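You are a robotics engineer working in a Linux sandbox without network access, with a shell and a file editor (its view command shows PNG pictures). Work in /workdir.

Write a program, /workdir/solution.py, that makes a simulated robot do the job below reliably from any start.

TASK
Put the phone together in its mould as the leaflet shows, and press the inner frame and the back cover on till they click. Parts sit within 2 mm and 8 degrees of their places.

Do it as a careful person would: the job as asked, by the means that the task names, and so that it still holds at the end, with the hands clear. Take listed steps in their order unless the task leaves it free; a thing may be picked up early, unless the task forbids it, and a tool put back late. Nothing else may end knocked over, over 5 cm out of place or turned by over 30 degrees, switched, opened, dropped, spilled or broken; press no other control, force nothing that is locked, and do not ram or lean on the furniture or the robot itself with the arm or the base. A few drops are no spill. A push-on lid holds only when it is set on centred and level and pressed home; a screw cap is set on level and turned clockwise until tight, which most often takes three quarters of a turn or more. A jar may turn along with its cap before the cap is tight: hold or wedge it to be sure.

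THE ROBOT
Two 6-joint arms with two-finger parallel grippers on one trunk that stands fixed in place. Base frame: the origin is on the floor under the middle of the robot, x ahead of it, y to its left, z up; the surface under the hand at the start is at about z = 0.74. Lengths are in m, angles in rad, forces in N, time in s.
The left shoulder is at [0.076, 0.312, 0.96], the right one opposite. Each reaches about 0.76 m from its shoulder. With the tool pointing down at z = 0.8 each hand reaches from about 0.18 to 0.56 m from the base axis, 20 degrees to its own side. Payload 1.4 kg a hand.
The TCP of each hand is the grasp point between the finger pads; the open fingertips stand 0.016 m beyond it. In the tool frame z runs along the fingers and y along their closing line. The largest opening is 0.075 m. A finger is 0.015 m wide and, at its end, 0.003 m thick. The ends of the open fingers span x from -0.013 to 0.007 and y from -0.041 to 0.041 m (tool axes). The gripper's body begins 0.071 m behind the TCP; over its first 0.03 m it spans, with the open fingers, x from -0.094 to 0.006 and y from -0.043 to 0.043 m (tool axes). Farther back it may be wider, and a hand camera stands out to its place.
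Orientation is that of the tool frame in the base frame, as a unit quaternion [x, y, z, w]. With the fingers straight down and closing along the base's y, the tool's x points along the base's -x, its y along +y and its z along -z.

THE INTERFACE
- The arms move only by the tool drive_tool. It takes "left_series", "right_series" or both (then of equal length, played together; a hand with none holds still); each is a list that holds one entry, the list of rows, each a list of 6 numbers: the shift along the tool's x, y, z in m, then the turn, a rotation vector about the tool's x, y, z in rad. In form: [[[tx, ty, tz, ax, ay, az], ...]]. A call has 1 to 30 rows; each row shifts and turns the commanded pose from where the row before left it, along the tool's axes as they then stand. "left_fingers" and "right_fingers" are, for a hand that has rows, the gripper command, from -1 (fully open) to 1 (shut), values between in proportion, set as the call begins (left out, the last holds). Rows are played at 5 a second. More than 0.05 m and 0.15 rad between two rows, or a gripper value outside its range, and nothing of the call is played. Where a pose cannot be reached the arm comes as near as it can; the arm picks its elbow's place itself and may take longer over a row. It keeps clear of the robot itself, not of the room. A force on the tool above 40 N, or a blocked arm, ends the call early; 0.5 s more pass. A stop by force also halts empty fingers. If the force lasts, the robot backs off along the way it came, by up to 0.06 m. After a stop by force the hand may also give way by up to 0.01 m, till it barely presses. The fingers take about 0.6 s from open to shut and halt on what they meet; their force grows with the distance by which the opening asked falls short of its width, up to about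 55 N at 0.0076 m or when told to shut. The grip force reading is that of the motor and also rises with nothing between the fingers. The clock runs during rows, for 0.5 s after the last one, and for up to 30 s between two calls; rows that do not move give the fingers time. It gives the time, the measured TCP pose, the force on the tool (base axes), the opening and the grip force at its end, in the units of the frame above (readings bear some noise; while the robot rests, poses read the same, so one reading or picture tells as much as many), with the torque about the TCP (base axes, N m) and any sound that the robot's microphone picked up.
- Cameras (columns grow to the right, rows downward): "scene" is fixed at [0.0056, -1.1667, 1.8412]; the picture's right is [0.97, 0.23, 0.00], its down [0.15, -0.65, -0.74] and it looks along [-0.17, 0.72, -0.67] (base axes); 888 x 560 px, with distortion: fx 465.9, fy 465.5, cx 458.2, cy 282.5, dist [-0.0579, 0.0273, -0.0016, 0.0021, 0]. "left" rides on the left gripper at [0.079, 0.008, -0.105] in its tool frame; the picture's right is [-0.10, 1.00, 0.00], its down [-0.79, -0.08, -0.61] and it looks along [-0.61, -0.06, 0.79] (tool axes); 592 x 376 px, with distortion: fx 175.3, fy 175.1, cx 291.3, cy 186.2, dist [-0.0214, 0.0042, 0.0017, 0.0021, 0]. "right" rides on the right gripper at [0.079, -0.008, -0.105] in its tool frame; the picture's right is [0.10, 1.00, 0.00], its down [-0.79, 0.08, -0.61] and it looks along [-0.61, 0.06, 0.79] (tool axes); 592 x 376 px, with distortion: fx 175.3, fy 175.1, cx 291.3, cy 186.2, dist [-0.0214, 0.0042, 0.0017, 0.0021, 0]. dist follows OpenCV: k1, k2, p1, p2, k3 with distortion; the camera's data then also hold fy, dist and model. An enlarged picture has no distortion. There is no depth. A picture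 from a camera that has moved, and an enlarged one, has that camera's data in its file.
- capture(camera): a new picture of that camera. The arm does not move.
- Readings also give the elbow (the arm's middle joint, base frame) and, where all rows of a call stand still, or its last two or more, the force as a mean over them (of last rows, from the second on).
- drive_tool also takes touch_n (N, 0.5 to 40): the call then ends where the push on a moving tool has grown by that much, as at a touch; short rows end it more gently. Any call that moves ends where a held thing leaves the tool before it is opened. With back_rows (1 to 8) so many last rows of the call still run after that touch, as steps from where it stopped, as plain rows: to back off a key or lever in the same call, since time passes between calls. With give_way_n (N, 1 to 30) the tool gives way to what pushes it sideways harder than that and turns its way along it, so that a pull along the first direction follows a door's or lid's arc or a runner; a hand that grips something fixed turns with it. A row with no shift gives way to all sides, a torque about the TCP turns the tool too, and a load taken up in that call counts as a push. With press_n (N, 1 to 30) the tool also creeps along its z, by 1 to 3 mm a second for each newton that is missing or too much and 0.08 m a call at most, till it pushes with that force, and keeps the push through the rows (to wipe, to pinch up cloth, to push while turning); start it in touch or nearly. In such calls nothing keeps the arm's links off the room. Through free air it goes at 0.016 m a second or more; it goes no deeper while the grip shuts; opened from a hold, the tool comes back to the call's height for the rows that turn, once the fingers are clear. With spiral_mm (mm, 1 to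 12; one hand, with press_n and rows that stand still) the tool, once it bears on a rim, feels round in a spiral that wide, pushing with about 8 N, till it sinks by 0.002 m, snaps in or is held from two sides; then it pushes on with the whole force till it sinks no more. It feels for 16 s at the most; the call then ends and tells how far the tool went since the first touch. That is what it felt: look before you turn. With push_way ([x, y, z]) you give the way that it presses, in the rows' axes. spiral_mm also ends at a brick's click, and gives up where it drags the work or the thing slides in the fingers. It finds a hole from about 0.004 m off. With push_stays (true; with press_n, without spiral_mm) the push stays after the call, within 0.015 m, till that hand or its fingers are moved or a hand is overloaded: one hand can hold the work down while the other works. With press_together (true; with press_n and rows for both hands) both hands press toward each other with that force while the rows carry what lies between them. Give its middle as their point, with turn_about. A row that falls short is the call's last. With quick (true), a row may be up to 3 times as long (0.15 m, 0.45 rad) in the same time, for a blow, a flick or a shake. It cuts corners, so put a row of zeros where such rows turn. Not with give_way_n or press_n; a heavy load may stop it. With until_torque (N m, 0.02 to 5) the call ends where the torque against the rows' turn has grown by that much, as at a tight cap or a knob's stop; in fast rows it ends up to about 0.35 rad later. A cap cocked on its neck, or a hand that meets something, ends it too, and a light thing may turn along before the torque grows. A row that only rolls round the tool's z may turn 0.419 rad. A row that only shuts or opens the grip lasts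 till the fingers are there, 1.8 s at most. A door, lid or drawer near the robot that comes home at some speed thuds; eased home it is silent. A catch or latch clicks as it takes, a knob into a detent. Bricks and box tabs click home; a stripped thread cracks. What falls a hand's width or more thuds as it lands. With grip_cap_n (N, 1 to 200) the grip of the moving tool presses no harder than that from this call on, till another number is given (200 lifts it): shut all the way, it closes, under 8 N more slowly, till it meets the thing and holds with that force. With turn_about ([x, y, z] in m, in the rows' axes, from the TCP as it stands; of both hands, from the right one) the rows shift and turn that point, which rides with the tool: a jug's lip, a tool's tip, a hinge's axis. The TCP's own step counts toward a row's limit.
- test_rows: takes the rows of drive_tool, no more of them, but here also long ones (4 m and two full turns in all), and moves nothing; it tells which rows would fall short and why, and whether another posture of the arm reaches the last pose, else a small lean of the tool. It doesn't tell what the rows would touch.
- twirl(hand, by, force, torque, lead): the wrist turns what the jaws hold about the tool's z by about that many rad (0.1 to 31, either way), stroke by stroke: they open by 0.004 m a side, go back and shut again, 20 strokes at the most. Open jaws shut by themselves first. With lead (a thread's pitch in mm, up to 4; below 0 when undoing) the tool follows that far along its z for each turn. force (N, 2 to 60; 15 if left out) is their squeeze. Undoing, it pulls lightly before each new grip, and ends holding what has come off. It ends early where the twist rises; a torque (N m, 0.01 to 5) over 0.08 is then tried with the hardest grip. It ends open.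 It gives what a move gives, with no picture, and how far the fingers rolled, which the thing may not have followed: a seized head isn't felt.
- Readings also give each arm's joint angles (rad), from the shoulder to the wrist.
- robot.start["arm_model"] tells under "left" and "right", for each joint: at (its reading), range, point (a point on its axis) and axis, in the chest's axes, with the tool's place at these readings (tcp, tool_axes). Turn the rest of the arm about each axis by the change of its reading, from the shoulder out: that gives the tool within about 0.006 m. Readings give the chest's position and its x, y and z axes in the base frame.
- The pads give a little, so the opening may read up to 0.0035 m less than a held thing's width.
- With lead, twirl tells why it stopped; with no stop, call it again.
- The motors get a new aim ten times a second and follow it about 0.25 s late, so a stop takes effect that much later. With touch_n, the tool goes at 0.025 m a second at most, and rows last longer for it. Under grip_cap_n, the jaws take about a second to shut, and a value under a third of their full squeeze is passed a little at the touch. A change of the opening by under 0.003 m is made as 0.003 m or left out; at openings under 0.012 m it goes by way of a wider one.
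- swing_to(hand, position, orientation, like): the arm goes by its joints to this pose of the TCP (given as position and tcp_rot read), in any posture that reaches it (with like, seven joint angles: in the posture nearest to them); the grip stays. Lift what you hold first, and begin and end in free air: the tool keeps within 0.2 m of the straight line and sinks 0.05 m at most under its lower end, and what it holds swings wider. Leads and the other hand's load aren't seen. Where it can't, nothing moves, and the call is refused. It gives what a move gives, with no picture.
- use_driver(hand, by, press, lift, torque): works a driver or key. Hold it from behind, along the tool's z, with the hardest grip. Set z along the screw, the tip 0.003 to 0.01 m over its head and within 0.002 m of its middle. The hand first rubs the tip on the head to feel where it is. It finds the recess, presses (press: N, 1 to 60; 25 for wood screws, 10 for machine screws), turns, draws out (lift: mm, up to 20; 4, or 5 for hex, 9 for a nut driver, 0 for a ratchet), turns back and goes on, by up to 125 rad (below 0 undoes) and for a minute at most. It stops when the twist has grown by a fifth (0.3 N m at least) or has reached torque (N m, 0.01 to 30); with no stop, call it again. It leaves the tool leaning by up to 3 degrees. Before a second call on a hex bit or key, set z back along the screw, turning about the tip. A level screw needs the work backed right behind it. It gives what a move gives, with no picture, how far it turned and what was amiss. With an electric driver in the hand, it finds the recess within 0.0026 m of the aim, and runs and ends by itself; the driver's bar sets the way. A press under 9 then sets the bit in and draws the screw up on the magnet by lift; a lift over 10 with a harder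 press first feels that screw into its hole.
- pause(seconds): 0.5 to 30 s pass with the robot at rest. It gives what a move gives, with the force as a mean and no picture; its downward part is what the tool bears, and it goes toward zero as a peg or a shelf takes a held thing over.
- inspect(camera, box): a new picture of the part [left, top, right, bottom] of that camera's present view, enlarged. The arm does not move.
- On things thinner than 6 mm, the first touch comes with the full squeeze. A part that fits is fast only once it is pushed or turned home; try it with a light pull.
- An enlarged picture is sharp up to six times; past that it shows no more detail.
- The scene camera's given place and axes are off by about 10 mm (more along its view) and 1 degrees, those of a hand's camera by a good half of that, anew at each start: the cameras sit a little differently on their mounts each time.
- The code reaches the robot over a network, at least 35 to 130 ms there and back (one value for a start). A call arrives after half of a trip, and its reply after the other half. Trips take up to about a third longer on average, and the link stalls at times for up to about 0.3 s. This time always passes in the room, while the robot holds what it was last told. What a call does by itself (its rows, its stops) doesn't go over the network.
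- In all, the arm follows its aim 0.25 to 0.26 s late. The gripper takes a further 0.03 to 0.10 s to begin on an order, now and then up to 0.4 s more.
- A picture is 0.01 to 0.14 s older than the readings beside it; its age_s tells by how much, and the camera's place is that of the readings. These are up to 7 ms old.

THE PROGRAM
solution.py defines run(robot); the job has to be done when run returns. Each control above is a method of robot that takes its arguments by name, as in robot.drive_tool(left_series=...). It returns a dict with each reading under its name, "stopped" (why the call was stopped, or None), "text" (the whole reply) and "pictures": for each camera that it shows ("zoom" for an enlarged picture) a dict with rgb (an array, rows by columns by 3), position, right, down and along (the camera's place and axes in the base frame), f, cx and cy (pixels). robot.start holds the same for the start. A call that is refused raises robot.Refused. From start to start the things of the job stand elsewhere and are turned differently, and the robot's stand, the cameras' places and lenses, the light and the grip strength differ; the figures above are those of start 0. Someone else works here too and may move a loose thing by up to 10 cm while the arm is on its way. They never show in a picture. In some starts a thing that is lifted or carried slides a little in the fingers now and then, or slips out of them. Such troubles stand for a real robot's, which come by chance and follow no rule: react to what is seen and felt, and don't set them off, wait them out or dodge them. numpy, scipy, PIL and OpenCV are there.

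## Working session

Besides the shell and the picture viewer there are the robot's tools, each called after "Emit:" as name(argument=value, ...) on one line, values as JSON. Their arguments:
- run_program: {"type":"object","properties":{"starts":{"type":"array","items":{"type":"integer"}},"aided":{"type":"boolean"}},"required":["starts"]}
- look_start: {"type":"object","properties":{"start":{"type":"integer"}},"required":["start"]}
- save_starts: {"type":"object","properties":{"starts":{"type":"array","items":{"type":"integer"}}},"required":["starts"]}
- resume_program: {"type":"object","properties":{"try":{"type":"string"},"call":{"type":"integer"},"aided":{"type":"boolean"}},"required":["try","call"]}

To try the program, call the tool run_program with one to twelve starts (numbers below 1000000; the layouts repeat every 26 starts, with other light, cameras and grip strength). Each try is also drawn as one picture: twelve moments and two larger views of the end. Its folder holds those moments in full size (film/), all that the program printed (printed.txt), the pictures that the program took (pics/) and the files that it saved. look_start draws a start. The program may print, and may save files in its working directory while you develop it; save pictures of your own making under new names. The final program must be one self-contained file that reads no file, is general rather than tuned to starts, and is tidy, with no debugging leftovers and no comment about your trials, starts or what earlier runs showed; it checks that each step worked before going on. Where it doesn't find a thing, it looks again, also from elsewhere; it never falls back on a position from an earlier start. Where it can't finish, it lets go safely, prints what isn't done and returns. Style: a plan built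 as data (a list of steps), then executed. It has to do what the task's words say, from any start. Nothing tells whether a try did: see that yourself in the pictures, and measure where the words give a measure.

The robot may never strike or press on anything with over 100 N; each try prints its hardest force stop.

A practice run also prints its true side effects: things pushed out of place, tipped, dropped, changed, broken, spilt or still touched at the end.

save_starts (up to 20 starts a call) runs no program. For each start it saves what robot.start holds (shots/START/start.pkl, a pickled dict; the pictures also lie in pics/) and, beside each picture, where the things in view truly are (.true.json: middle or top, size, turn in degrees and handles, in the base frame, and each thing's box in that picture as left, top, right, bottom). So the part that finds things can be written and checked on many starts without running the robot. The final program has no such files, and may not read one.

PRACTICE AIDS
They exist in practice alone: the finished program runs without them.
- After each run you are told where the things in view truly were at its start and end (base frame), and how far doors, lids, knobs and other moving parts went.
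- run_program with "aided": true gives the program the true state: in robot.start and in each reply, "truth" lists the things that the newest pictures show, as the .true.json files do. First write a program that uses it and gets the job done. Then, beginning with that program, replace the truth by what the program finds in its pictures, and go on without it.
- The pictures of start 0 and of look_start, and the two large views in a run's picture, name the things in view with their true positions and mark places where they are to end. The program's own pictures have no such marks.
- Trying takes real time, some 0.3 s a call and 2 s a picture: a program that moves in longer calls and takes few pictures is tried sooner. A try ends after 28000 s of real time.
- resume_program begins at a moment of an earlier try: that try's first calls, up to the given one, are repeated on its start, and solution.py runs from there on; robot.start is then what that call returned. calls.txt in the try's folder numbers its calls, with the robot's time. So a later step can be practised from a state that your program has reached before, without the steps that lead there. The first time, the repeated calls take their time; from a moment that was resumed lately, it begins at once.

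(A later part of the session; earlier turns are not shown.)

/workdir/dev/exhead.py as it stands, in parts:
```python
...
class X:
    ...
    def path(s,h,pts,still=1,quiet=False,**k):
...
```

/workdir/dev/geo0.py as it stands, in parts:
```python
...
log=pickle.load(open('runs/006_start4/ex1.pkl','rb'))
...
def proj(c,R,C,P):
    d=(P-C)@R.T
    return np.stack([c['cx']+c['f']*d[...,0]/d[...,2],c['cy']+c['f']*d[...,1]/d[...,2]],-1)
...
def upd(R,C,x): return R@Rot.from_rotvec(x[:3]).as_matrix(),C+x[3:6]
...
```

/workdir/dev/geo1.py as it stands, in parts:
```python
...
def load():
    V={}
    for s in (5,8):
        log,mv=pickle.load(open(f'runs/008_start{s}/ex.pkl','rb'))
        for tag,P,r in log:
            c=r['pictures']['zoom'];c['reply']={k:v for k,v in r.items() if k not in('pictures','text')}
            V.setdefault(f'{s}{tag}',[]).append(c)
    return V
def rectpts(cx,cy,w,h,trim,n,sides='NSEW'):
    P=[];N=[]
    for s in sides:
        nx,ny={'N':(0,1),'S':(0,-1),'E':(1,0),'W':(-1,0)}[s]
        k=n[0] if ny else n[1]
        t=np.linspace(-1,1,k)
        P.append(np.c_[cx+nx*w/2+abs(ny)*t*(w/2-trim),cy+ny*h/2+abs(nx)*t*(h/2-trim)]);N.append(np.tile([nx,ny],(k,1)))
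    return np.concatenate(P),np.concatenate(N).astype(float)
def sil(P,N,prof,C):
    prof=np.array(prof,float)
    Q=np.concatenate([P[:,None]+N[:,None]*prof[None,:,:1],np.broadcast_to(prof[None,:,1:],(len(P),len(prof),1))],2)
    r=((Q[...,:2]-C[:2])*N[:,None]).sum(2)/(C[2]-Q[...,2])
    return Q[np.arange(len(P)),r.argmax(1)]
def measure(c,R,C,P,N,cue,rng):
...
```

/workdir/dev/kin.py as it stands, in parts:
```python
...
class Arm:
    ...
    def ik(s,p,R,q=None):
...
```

View /tmp/a.png

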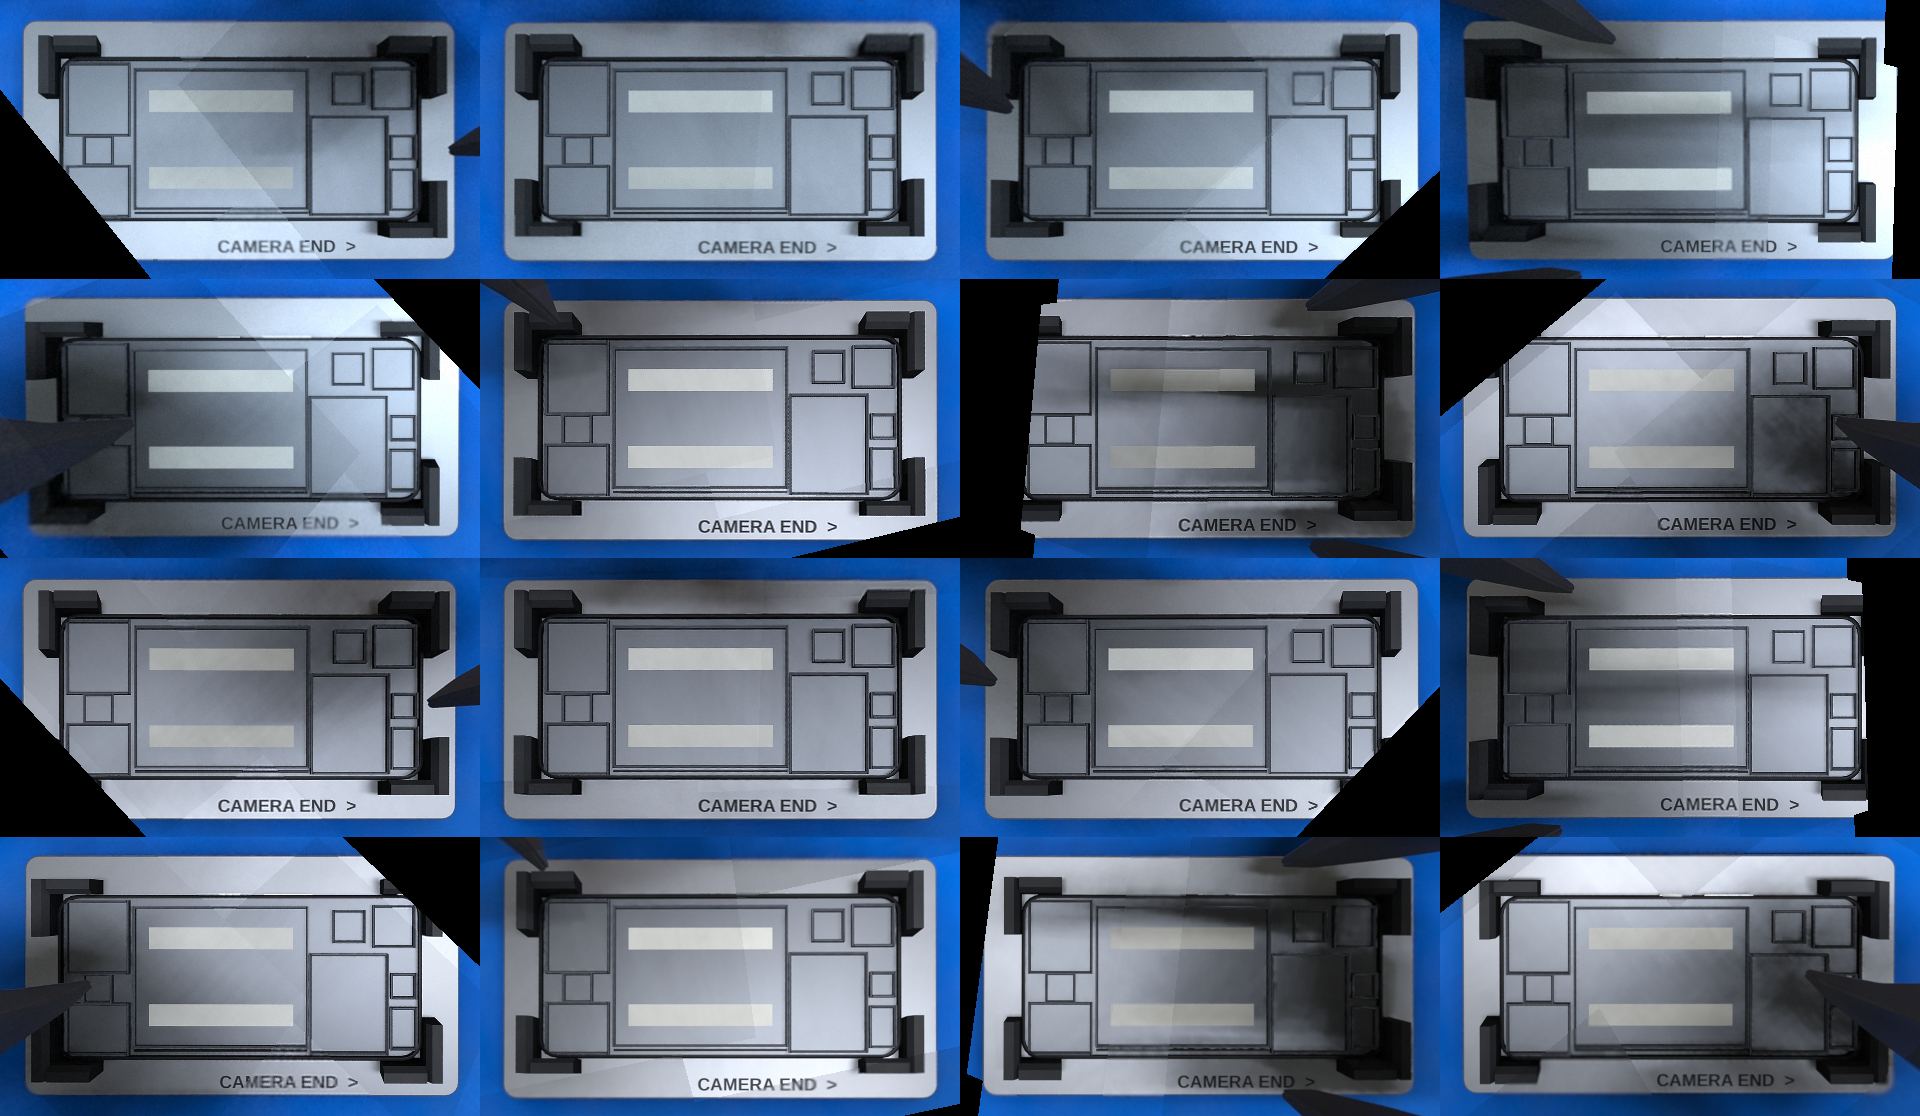

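```bash
cd /workdir; cat > dev/geo3.py <<'E'
from geo1 import *
import warnings;warnings.simplefilter('ignore')
from scipy.sparse import lil_matrix
V=load();poses=pickle.load(open('dev/poses1.pkl','rb'))
PK=dict(bat=(-8.3,0.3,70.6,56.6,'',''),logic=(45,-10.5,30.6,39.6,'NE',''),big=(63.6,21.6,15.3,15.3,'SW',''),small=(44.9,21.6,11.3,11.3,'NSEW',''),selfie=(67.5,-3,8.3,8.3,'NS',''),ear=(67.5,-20.5,8.3,15.3,'N',''),chg=(-59.3,17,24.3,28.3,'S',''),mot=(-59.5,-4.2,10.3,10.3,'EW',''),spk=(-59.3,-21,24.3,19.3,'N',''))
G=dict(bev=0.5,zf=3.0,rw=1.2,rh=1.2,h1=0.6,ch=0.6,sx=-8.3,sw=60,sy=16,sy0=0.3,sh=9,rimz=5,rimw=150,rimh=68,rimb=0.3,gx=75.3,gy=34.3,gt=6,gh=10,g1=6,gc=2.5,glx=57,gly=16)
for k,v in PK.items():
    for a,b in zip('xywh',v): G[k+'_'+a]=b
def feats(g):
    F=[]
    F.append(('plate',*rectpts(0,0,184,102,8,(50,28)),[(-g['bev'],0),(0,-g['bev'])],'blue'))
    zf=g['zf']
    for s in (-1,1): F.append(('strip',*rectpts(g['sx'],g['sy0']+s*g['sy'],g['sw'],g['sh'],1,(30,6)),[(0,zf+0.05)],'bright'))
    for k,v in PK.items():
        r=[g[k+'_'+a] for a in 'xywh'];n=(int(v[2]/2)+2,int(v[3]/2)+2)
        P,N=rectpts(*r,1.2,n);F.append((k+'_in',P,-N,[(0,zf),(0,zf+g['h1']),(-g['ch'],zf+g['rh'])],'dark'))
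        if v[4]:
            P,N=rectpts(*r,1.2,n,v[4]);F.append((k+'_out',P,N,[(g['rw'],zf),(g['rw'],zf+g['rh'])],'dark'))
    P,N=rectpts(0,0,g['rimw'],g['rimh'],24,(40,10));F.append(('rim',P,N,[(0,0),(0,g['rimz']-g['rimb']),(-g['rimb'],g['rimz'])],'dark'))
    Ps=[];Ns=[]
    for a in (-1,1):
        for b in (-1,1):
            t=np.linspace(0,1,10)
            Ps+=[np.c_[a*(g['glx']+1+t*18),0*t+b*(g['gy']+g['gt'])],np.c_[0*t+a*(g['gx']+g['gt']),b*(g['gly']+1+t*18)]];Ns+=[np.tile([0,b],(10,1)),np.tile([a,0],(10,1))]
    F.append(('gout',np.concatenate(Ps),np.concatenate(Ns).astype(float),[(0,0),(0,g['gh'])],'dark'))
    Ps=[];Ns=[]
    for a in (-1,1):
        for b in (-1,1):
            t=np.linspace(3.3,5.3,3)
            Ps+=[np.c_[0*t+a*g['glx'],b*(g['gy']+t)],np.c_[a*(g['gx']+t),0*t+b*g['gly']]];Ns+=[np.tile([-a,0],(3,1)),np.tile([0,-b],(3,1))]
    F.append(('gend',np.concatenate(Ps),np.concatenate(Ns).astype(float),[(0,0),(0,g['gh'])],'dark'))
    return F
free=[k for k in G if k not in('gx','gy','g1','gc')]
tags=list(poses)
def pts(F,C): return np.concatenate([sil(P,N,pr,C) for _,P,N,pr,_ in F])
for it,rng in enumerate((0.9,0.6,0.5,0.35,0.3,0.3)):
    F=feats(G);obs=[]
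    names=np.concatenate([[f[0]]*len(f[1]) for f in F])
    for t in tags:
        R,C=poses[t];o=[]
        for c in V[t]:
            ms=[measure(c,R,C,sil(P,N,pr,C),N,cue,max(1.5,round(rng*c['f']/170*4)/4)) for _,P,N,pr,cue in F]
            m,n,ok=[np.concatenate(a) for a in zip(*ms)];o.append((c,m[ok],n[ok],ok))
        obs.append(o)
    def resv(F,R,C,o):
        Q=pts(F,C);return np.concatenate([((proj(c,R,C,Q[ok])-m)*n).sum(1) for c,m,n,ok in o])
    for gn in range(3):
        F=feats(G);Fs=[feats({**G,k:G[k]+1e-3}) for k in free]
        nf=len(free);H=np.zeros((nf+6*len(tags),)*2);b=np.zeros(len(H));allr=[]
        for i,t in enumerate(tags):
            R,C=poses[t];r=resv(F,R,C,obs[i]);allr.append(r)
            J=np.array([(resv(f,R,C,obs[i])-r)/1e-3 for f in Fs]+[(resv(F,*upd(R,C,e*1e-5),obs[i])-r)/1e-5 for e in np.eye(6)]).T
            w=1/(1+(r/(1.0 if it<2 else 0.4))**2);ix=np.r_[np.arange(nf),nf+6*i+np.arange(6)]
            H[np.ix_(ix,ix)]+=J.T@(J*w[:,None]);b[ix]+=J.T@(w*r)
        d=-np.linalg.solve(H+np.eye(len(H))*1.0,b)
        for k,e in zip(free,d):G[k]+=e
        for i,t in enumerate(tags): poses[t]=upd(*poses[t],d[nf+6*i:nf+6*i+6])
    r=np.concatenate(allr);print(it,len(r),np.median(abs(r)))
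nm=np.concatenate([names[ok] for o in obs for c,m,n,ok in o])
print({k:(int((nm==k).sum()),round(float(np.median(r[nm==k])),2),round(float(np.median(abs(r[nm==k]))),2)) for k in map(str,np.unique(nm))})
print({k:round(float(v),2) for k,v in G.items()})
pickle.dump(poses,open('dev/poses2.pkl','wb'))
E
time python3 dev/geo3.py
```

```text
0 27736 0.17897371261582723
1 30499 0.16771261933892087
2 30627 0.15816894582686356
3 30465 0.15475001573306954
4 30464 0.15368122367768355
5 30458 0.15380600068799552
{'bat_in': (4109, -0.0, 0.14), 'big_in': (1101, 0.02, 0.15), 'big_out': (560, 0.01, 0.17), 'chg_in': (1771, -0.02, 0.18), 'chg_out': (262, -0.1, 0.27), 'ear_in': (858, 0.02, 0.15), 'ear_out': (162, 0.04, 0.21), 'gend': (335, 0.06, 0.22), 'gout': (1940, 0.08, 0.2), 'logic_in': (2333, 0.02, 0.13), 'logic_out': (896, 0.11, 0.23), 'mot_in': (809, -0.04, 0.17), 'mot_out': (376, -0.02, 0.23), 'plate': (3471, 0.01, 0.17), 'rim': (2842, 0.05, 0.17), 'selfie_in': (647, 0.02, 0.14), 'selfie_out': (329, 0.05, 0.18), 'small_in': (856, -0.02, 0.14), 'small_out': (843, 0.02, 0.19), 'spk_in': (1406, -0.01, 0.16), 'spk_out': (213, -0.06, 0.29), 'strip': (4339, -0.01, 0.12)}
{'bev': 0.77, 'zf': 2.19, 'rw': 1.02, 'rh': 1.72, 'h1': 1.38, 'ch': 0.6, 'sx': -8.01, 'sw': 60.19, 'sy': 16.03, 'sy0': -0.0, 'sh': 9.13, 'rimz': 4.6, 'rimw': 150.15, 'rimh': 68.01, 'rimb': 0.7, 'gx': 75.3, 'gy': 34.3, 'gt': 6.12, 'gh': 10.28, 'g1': 6.0, 'gc': 2.5, 'glx': 56.74, 'gly': 17.43, 'bat_x': -8.01, 'bat_y': -0.01, 'bat_w': 70.67, 'bat_h': 56.68, 'logic_x': 45.06, 'logic_y': -11.03, 'logic_w': 30.65, 'logic_h': 39.69, 'big_x': 63.59, 'big_y': 21.04, 'big_w': 15.64, 'big_h': 15.62, 'small_x': 45.05, 'small_y': 21.04, 'small_w': 11.6, 'small_h': 11.61, 'selfie_x': 67.61, 'selfie_y': -3.52, 'selfie_w': 8.63, 'selfie_h':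 8.62, 'ear_x': 67.61, 'ear_y': -21.06, 'ear_w': 9.14, 'ear_h': 15.64, 'chg_x': -59.08, 'chg_y': 16.52, 'chg_w': 24.64, 'chg_h': 28.63, 'mot_x': -59.09, 'mot_y': -4.71, 'mot_w': 10.63, 'mot_h': 10.59, 'spk_x': -59.08, 'spk_y': -21.55, 'spk_w': 24.63, 'spk_h': 19.62}
real	0m24.238s
user	0m37.347s
sys	0m0.220s
```

```bash
cd /workdir; cat > dev/geo4.py <<'E'
from geo1 import *
import warnings;warnings.simplefilter('ignore')
V=load();poses=pickle.load(open('dev/poses2.pkl','rb'))
def section(lines,lo,hi,z0,z1,s):
    a=np.arange(lo,hi,1/s);z=np.arange(z1,z0,-1/s);acc=np.zeros((len(z),len(a)))
    for (p,n,L) in lines:
        p=np.array(p,float);n=np.array(n,float);t=n[::-1]
        for tag,(R,C) in poses.items():
            for c in V[tag][1:]:
                k=np.linspace(-L/2,L/2,5)
                P=np.zeros((len(z),len(a),5,3));P[...,:2]=p+a[None,:,None,None]*n+k[None,None,:,None]*t;P[...,2]=z[:,None,None]
                u=proj(c,R,C,P)
                if u.min()<0 or u[...,0].max()>590 or u[...,1].max()>378: continue
                im=cv2.remap(c['rgb'].mean(2).astype(np.float32),u[...,0].reshape(len(z),-1).astype(np.float32),u[...,1].reshape(len(z),-1).astype(np.float32),cv2.INTER_CUBIC).reshape(len(z),len(a),5).mean(2)
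                g=abs(gaussian_filter1d(np.log(im+10),s*0.05,axis=1,order=1));acc+=np.sqrt(g)**1.5
    im=cv2.cvtColor((255*acc/acc.max()).astype(np.uint8),cv2.COLOR_GRAY2BGR)
    for x in range(int(np.ceil(lo)),int(hi)+1):
        for zz in range(int(np.ceil(z0)),int(z1)+1):
            cv2.circle(im,(int((x-lo)*s),int((z1-zz)*s)),1,(0,0,255),-1)
        cv2.putText(im,str(x),(int((x-lo)*s),12),0,.4,(0,255,255))
    for zz in range(int(np.ceil(z0)),int(z1)+1): cv2.putText(im,str(zz),(0,int((z1-zz)*s)),0,.4,(0,255,255))
    return im
L=[((45.05+5.8*nx,21.04+5.8*ny),(nx,ny),7) for nx,ny in((1,0),(-1,0),(0,1),(0,-1))]+[((-59.09+5.3*s,-4.7),(s,0),6) for s in(1,-1)]+[((67.6,-3.52+4.3*s),(0,s),5) for s in (1,-1)]+[((45,8.8),(0,1),10),((-8,28.34),(0,1),20),((60.38,4),(1,0),4),((27.32,20),(1,0),8),((-43.34,-4),(-1,0),6)]
a=section(L,-2,3,0.5,6.5,100)
b=section([((0,34),(0,1),30),((0,-34),(0,-1),30),((75,6),(1,0),6),((-75,-4),(-1,0),6),((40,34),(0,1),10)],-4,3,-1,6.5,80)
c=section([((63*a_,34*b_),(0,b_),6) for a_ in(1,-1) for b_ in (1,-1)]+[((75*a_,24*b_),(a_,0),6) for a_ in(1,-1) for b_ in (1,-1)],-3,10,-2,13,40)
cv2.imwrite('/tmp/a.png',np.concatenate([a[:600],b[:600],c[:600]],1))
E
time python3 dev/geo4.py
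```

```text
real	1m15.190s
user	1m8.616s
sys	0m5.256s
```

View /tmp/a.png

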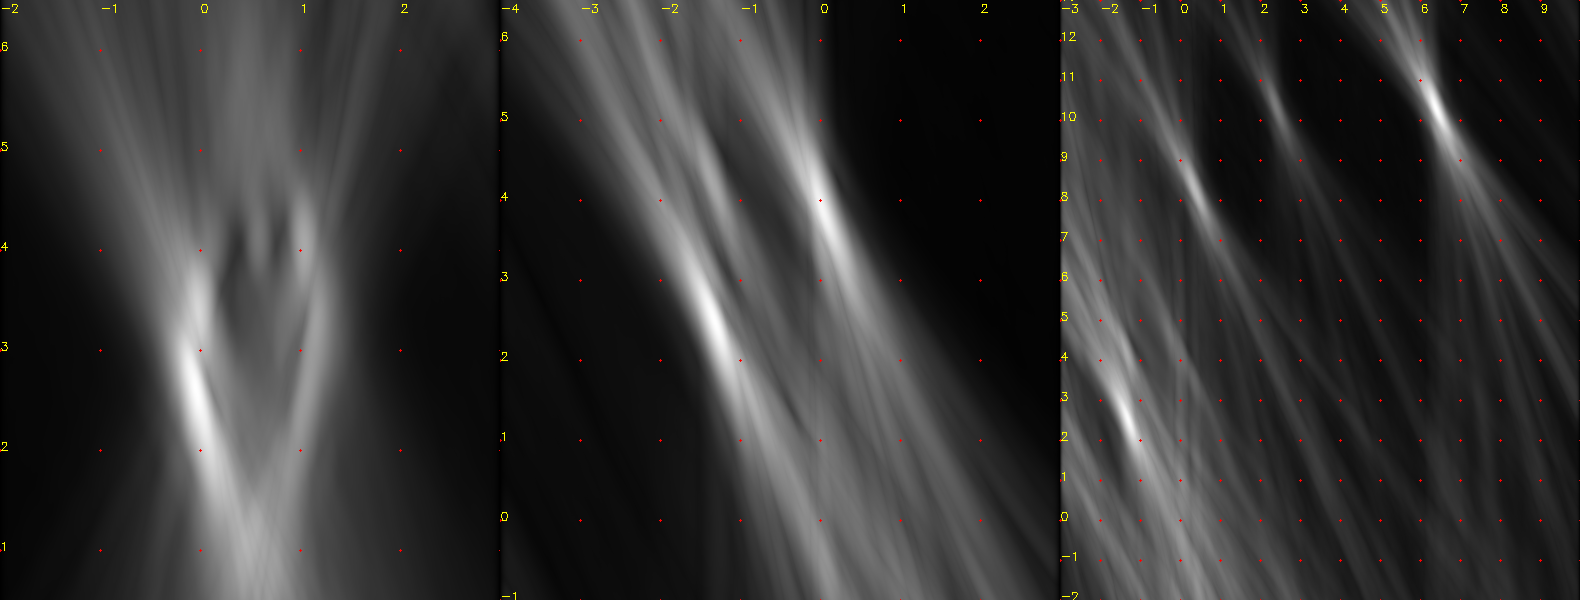

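```bash
cd /workdir; cat > dev/reach.py <<'E'
import sys;sys.path.insert(0,'dev')
from kin import *
d=pickle.load(open('shots/0/start.pkl','rb'))
D=Rot.from_quat([0,1,0,0])
A={h:Arm(d['arm_model'][h]) for h in('left','right')}
L=[(0.393,-0.065,-90),(0.393,-0.015,-90),(0.443,-0.065,-90),(0.443,-0.015,-90),(0.443,0.035,-90),(0.443,0.085,-90),(0.443,0.135,-90),(0.493,-0.015,-90),(0.493,0.035,-90),(0.493,0.085,-90),(0.493,0.135,-90),(0.43,0.338,-45)]
P=dict(logic=((150,-55),(45,-11)),chg=((-140,-55),(-59,16.5)),big=((140,5),(63.5,21)),small=((200,5),(45,21)),ear=((205,-80),(67.5,-21)),selfie=((205,-40),(67.5,-3.5)),mot=((-140,5),(-59,-4.7)),spk=((-200,-55),(-59,-21.5)),bat=((0,108),(-8,0)),frame=((-148,105),(0,0)),cover=((148,105),(0,0)))
def margin(a,p,R):
    sh=a.pt[0];az=np.arctan2(p[1]-sh[1],p[0]-sh[0]);sg=a.ax[0][2]
    q0=np.array([az*sg,0.9,1.2,1.0,1.57,0.])
    yaw=np.arctan2(-R[1,0],-R[0,0]);q0[5]=((az-yaw+np.pi)%(2*np.pi)-np.pi)*sg
    q,e,m=a.ik(p,R,q0)
    if e>1e-4:return -1
    m[2]=q[2]-0.24   # stretched elbow
    return m.min()
for x,y,yaw in L:
    RM=Rot.from_rotvec([0,0,np.radians(yaw)]);print('mould',x,y,yaw)
    for n,(a,b) in P.items():
        out=[]
        for h in A:
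            for g in (0,90,180,270):
                if n in('frame','cover') and g in(90,270):continue
                best=None
                for tilt in (0,5,-5,10,-10,15,-15,20,-20,25,-25,30,-30,35,-35,40,-40):
                    R=(RM*Rot.from_rotvec([0,0,np.radians(g)])*D*Rot.from_rotvec([0,-np.radians(tilt),0])).as_matrix()
                    ok=True
                    for q,z in ((a,0.752),(a,0.772),(b,0.775)):
                        p=np.array([x,y,z])+RM.apply([*q,0])/1000-R[:,2]*0.016
                        if margin(A[h],p,R)<0.08: ok=False;break
                    if ok: best=tilt;break
                if best is not None: out.append(f"{h[0].upper()}{g}:{best}")
        print('  ',n,' '.join(out))
E
time python3 dev/reach.py
```

```text
mould 0.393 -0.065 -90
   logic L0:25 L90:40 R0:-5 R90:0 R180:0
   chg L0:0 L90:0 R90:0 R180:0
   big L0:35 R0:0 R90:0 R180:0
   small R0:0 R90:0 R180:0
   ear L0:35 R0:0 R90:0 R180:0
   selfie L0:40 R0:0 R90:0 R180:0
   mot L0:0 L90:0 R90:5 R180:5
   spk L0:0 L90:0 R90:5 R180:10
   bat L0:25 L90:25 R0:-25 R90:5 R180:0
   frame L0:0 R180:30
   cover R0:-20 R180:0
mould 0.393 -0.015 -90
   logic L0:15 L90:15 R0:-25 R90:0 R180:0
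   chg L0:0 L90:0 L180:-30 R90:5 R180:5
   big L0:20 L90:25 R0:-10 R90:0 R180:0
   small L0:35 R0:-20 R90:0 R180:0
   ear L0:25 L90:40 R0:-15 R90:0 R180:0
   selfie L0:30 R0:-15 R90:0 R180:0
   mot L0:0 L90:0 L180:-35 R90:15 R180:15
   spk L0:0 L90:0 R90:25 R180:20
   bat L0:15 L90:15 R90:10 R180:10
   frame L0:0 R180:40
   cover R180:0
mould 0.443 -0.065 -90
   logic L0:35 R0:0 R90:0 R180:0
   chg L0:5 L90:5 R90:5 R180:5
   big R0:0 R90:0 R180:0
   small R0:0 R90:0 R180:0
   ear L0:40 R0:0 R90:0 R180:0
   selfie R0:0 R90:0 R180:0
   mot L0:0 L90:0 R90:15 R180:15
   spk L0:0 L90:0 R90:15 R180:15
   bat L90:35 R0:-15 R90:15 R180:20
   frame L0:15
   cover R0:-10 R180:0
mould 0.443 -0.015 -90
   logic L0:25 L90:25 R0:-15 R90:0 R180:0
   chg L0:0 L90:0 L180:-15 R90:15 R180:15
   big L0:30 L90:35 R0:-5 R90:0 R180:0
   small R0:-10 R90:0 R180:0
   ear L0:30 R0:-10 R90:0 R180:0
   selfie L0:35 R0:-5 R90:0 R180:0
   mot L0:0 L90:0 L180:-20 R90:25 R180:25
   spk L0:0 L90:0 L180:-25 R90:35 R180:25
   bat L0:35 L90:25 R90:20 R180:30
   frame L0:5
   cover R180:0
mould 0.443 0.035 -90
   logic L0:10 L90:10 R90:0 R180:0
   chg L0:0 L90:0 L180:0 R90:30 R180:25
   big L0:20 L90:20 R0:-25 R90:0 R180:0
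   small L0:35 L90:40 R90:5 R180:0
   ear L0:20 L90:25 R0:-35 R90:0 R180:0
   selfie L0:25 L90:30 R0:-30 R90:0 R180:0
   mot L0:0 L90:0 L180:0 R180:35
   spk L0:0 L90:0 L180:-5 R180:40
   bat L0:25 L90:20 L180:-20 R90:30 R180:40
   frame L0:0 L180:-25
   cover R180:5
mould 0.443 0.085 -90
   logic L0:0 L90:0 R90:5 R180:5
   chg L0:0 L90:0 L180:0 R180:35
   big L0:10 L90:10 R90:10 R180:5
   small L0:25 L90:25 R90:10 R180:10
   ear L0:10 L90:5 R90:0 R180:0
   selfie L0:15 L90:15 R90:0 R180:0
   mot L0:0 L90:0 L180:0
   spk L0:0 L90:0 L180:0
   bat L0:15 L90:15 L180:0 R90:40
   frame L0:0 L180:-5
   cover R180:20
mould 0.443 0.135 -90
   logic L0:0 L90:0 R90:15 R180:15
   chg L0:0 L90:0 L180:0
   big L0:0 L90:0 R90:20 R180:20
   small L0:15 L90:15 R90:20 R180:20
   ear L0:0 L90:0 R90:10 R180:10
   selfie L0:5 L90:5 R90:10 R180:10
   mot L0:0 L90:0 L180:0
   spk L0:0 L90:0 L180:0
   bat L0:5 L90:10 L180:0
   frame L0:0 L180:0
   cover L0:35 L180:-35 R180:30
mould 0.493 -0.015 -90
   logic L0:30 L90:35 R0:-5 R90:0 R180:0
   chg L0:5 L90:10 L180:-10 R90:25 R180:25
   big R0:0 R90:5 R180:0
   small R0:0 R90:10 R180:5
   ear L0:40 R0:0 R90:0 R180:0
   selfie R0:0 R90:0 R180:0
   mot L0:0 L90:5 L180:-10 R90:35 R180:40
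   spk L0:0 L90:0 L180:-15 R180:35
   bat L90:35 R90:30
   frame 
   cover 
mould 0.493 0.035 -90
   logic L0:20 L90:20 R0:-35 R90:5 R180:5
   chg L0:0 L90:5 L180:0 R90:40 R180:35
   big L0:35 L90:30 R0:-15 R90:10 R180:10
   small R0:-25 R90:15 R180:15
   ear L0:30 L90:35 R0:-20 R90:0 R180:0
   selfie L0:35 L90:40 R0:-15 R90:5 R180:0
   mot L0:0 L90:0 L180:0
   spk L0:0 L90:0 L180:0
   bat L90:30 R90:40
   frame 
   cover 
mould 0.493 0.085 -90
   logic L0:10 L90:10 R90:15 R180:15
   chg L0:0 L90:0 L180:0
   big L0:25 L90:20 R90:20 R180:20
   small L0:35 L90:35 R90:20 R180:25
   ear L0:15 L90:20 R90:10 R180:10
   selfie L0:25 L90:25 R90:15 R180:15
   mot L0:0 L90:0 L180:0
   spk L0:0 L90:0 L180:0
   bat L90:25
   frame 
   cover 
mould 0.493 0.135 -90
   logic L0:0 L90:0 R90:25 R180:25
   chg L0:0 L90:0 L180:0
   big L0:15 L90:15 R90:30 R180:30
   small L0:25 L90:25 R90:30 R180:35
   ear L0:5 L90:5 R90:20 R180:20
   selfie L0:15 L90:15 R90:20 R180:25
   mot L0:0 L90:0 L180:0
   spk L0:0 L90:0 L180:0
   bat L90:20
   frame 
   cover 
mould 0.43 0.338 -45
   logic L0:0 L90:0
   chg L0:0 L90:0 L180:0
   big L0:0 L90:0
   small L0:10 L90:10
   ear L0:0 L90:0
   selfie L0:5 L90:0
   mot L0:0 L90:0 L180:-5
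   spk L0:0 L90:0 L180:-10
   bat L0:0 L90:0 L180:-25
   frame L0:0 L180:-30
   cover L0:20
real	1m21.248s
user	1m19.870s
sys	0m0.099s
```

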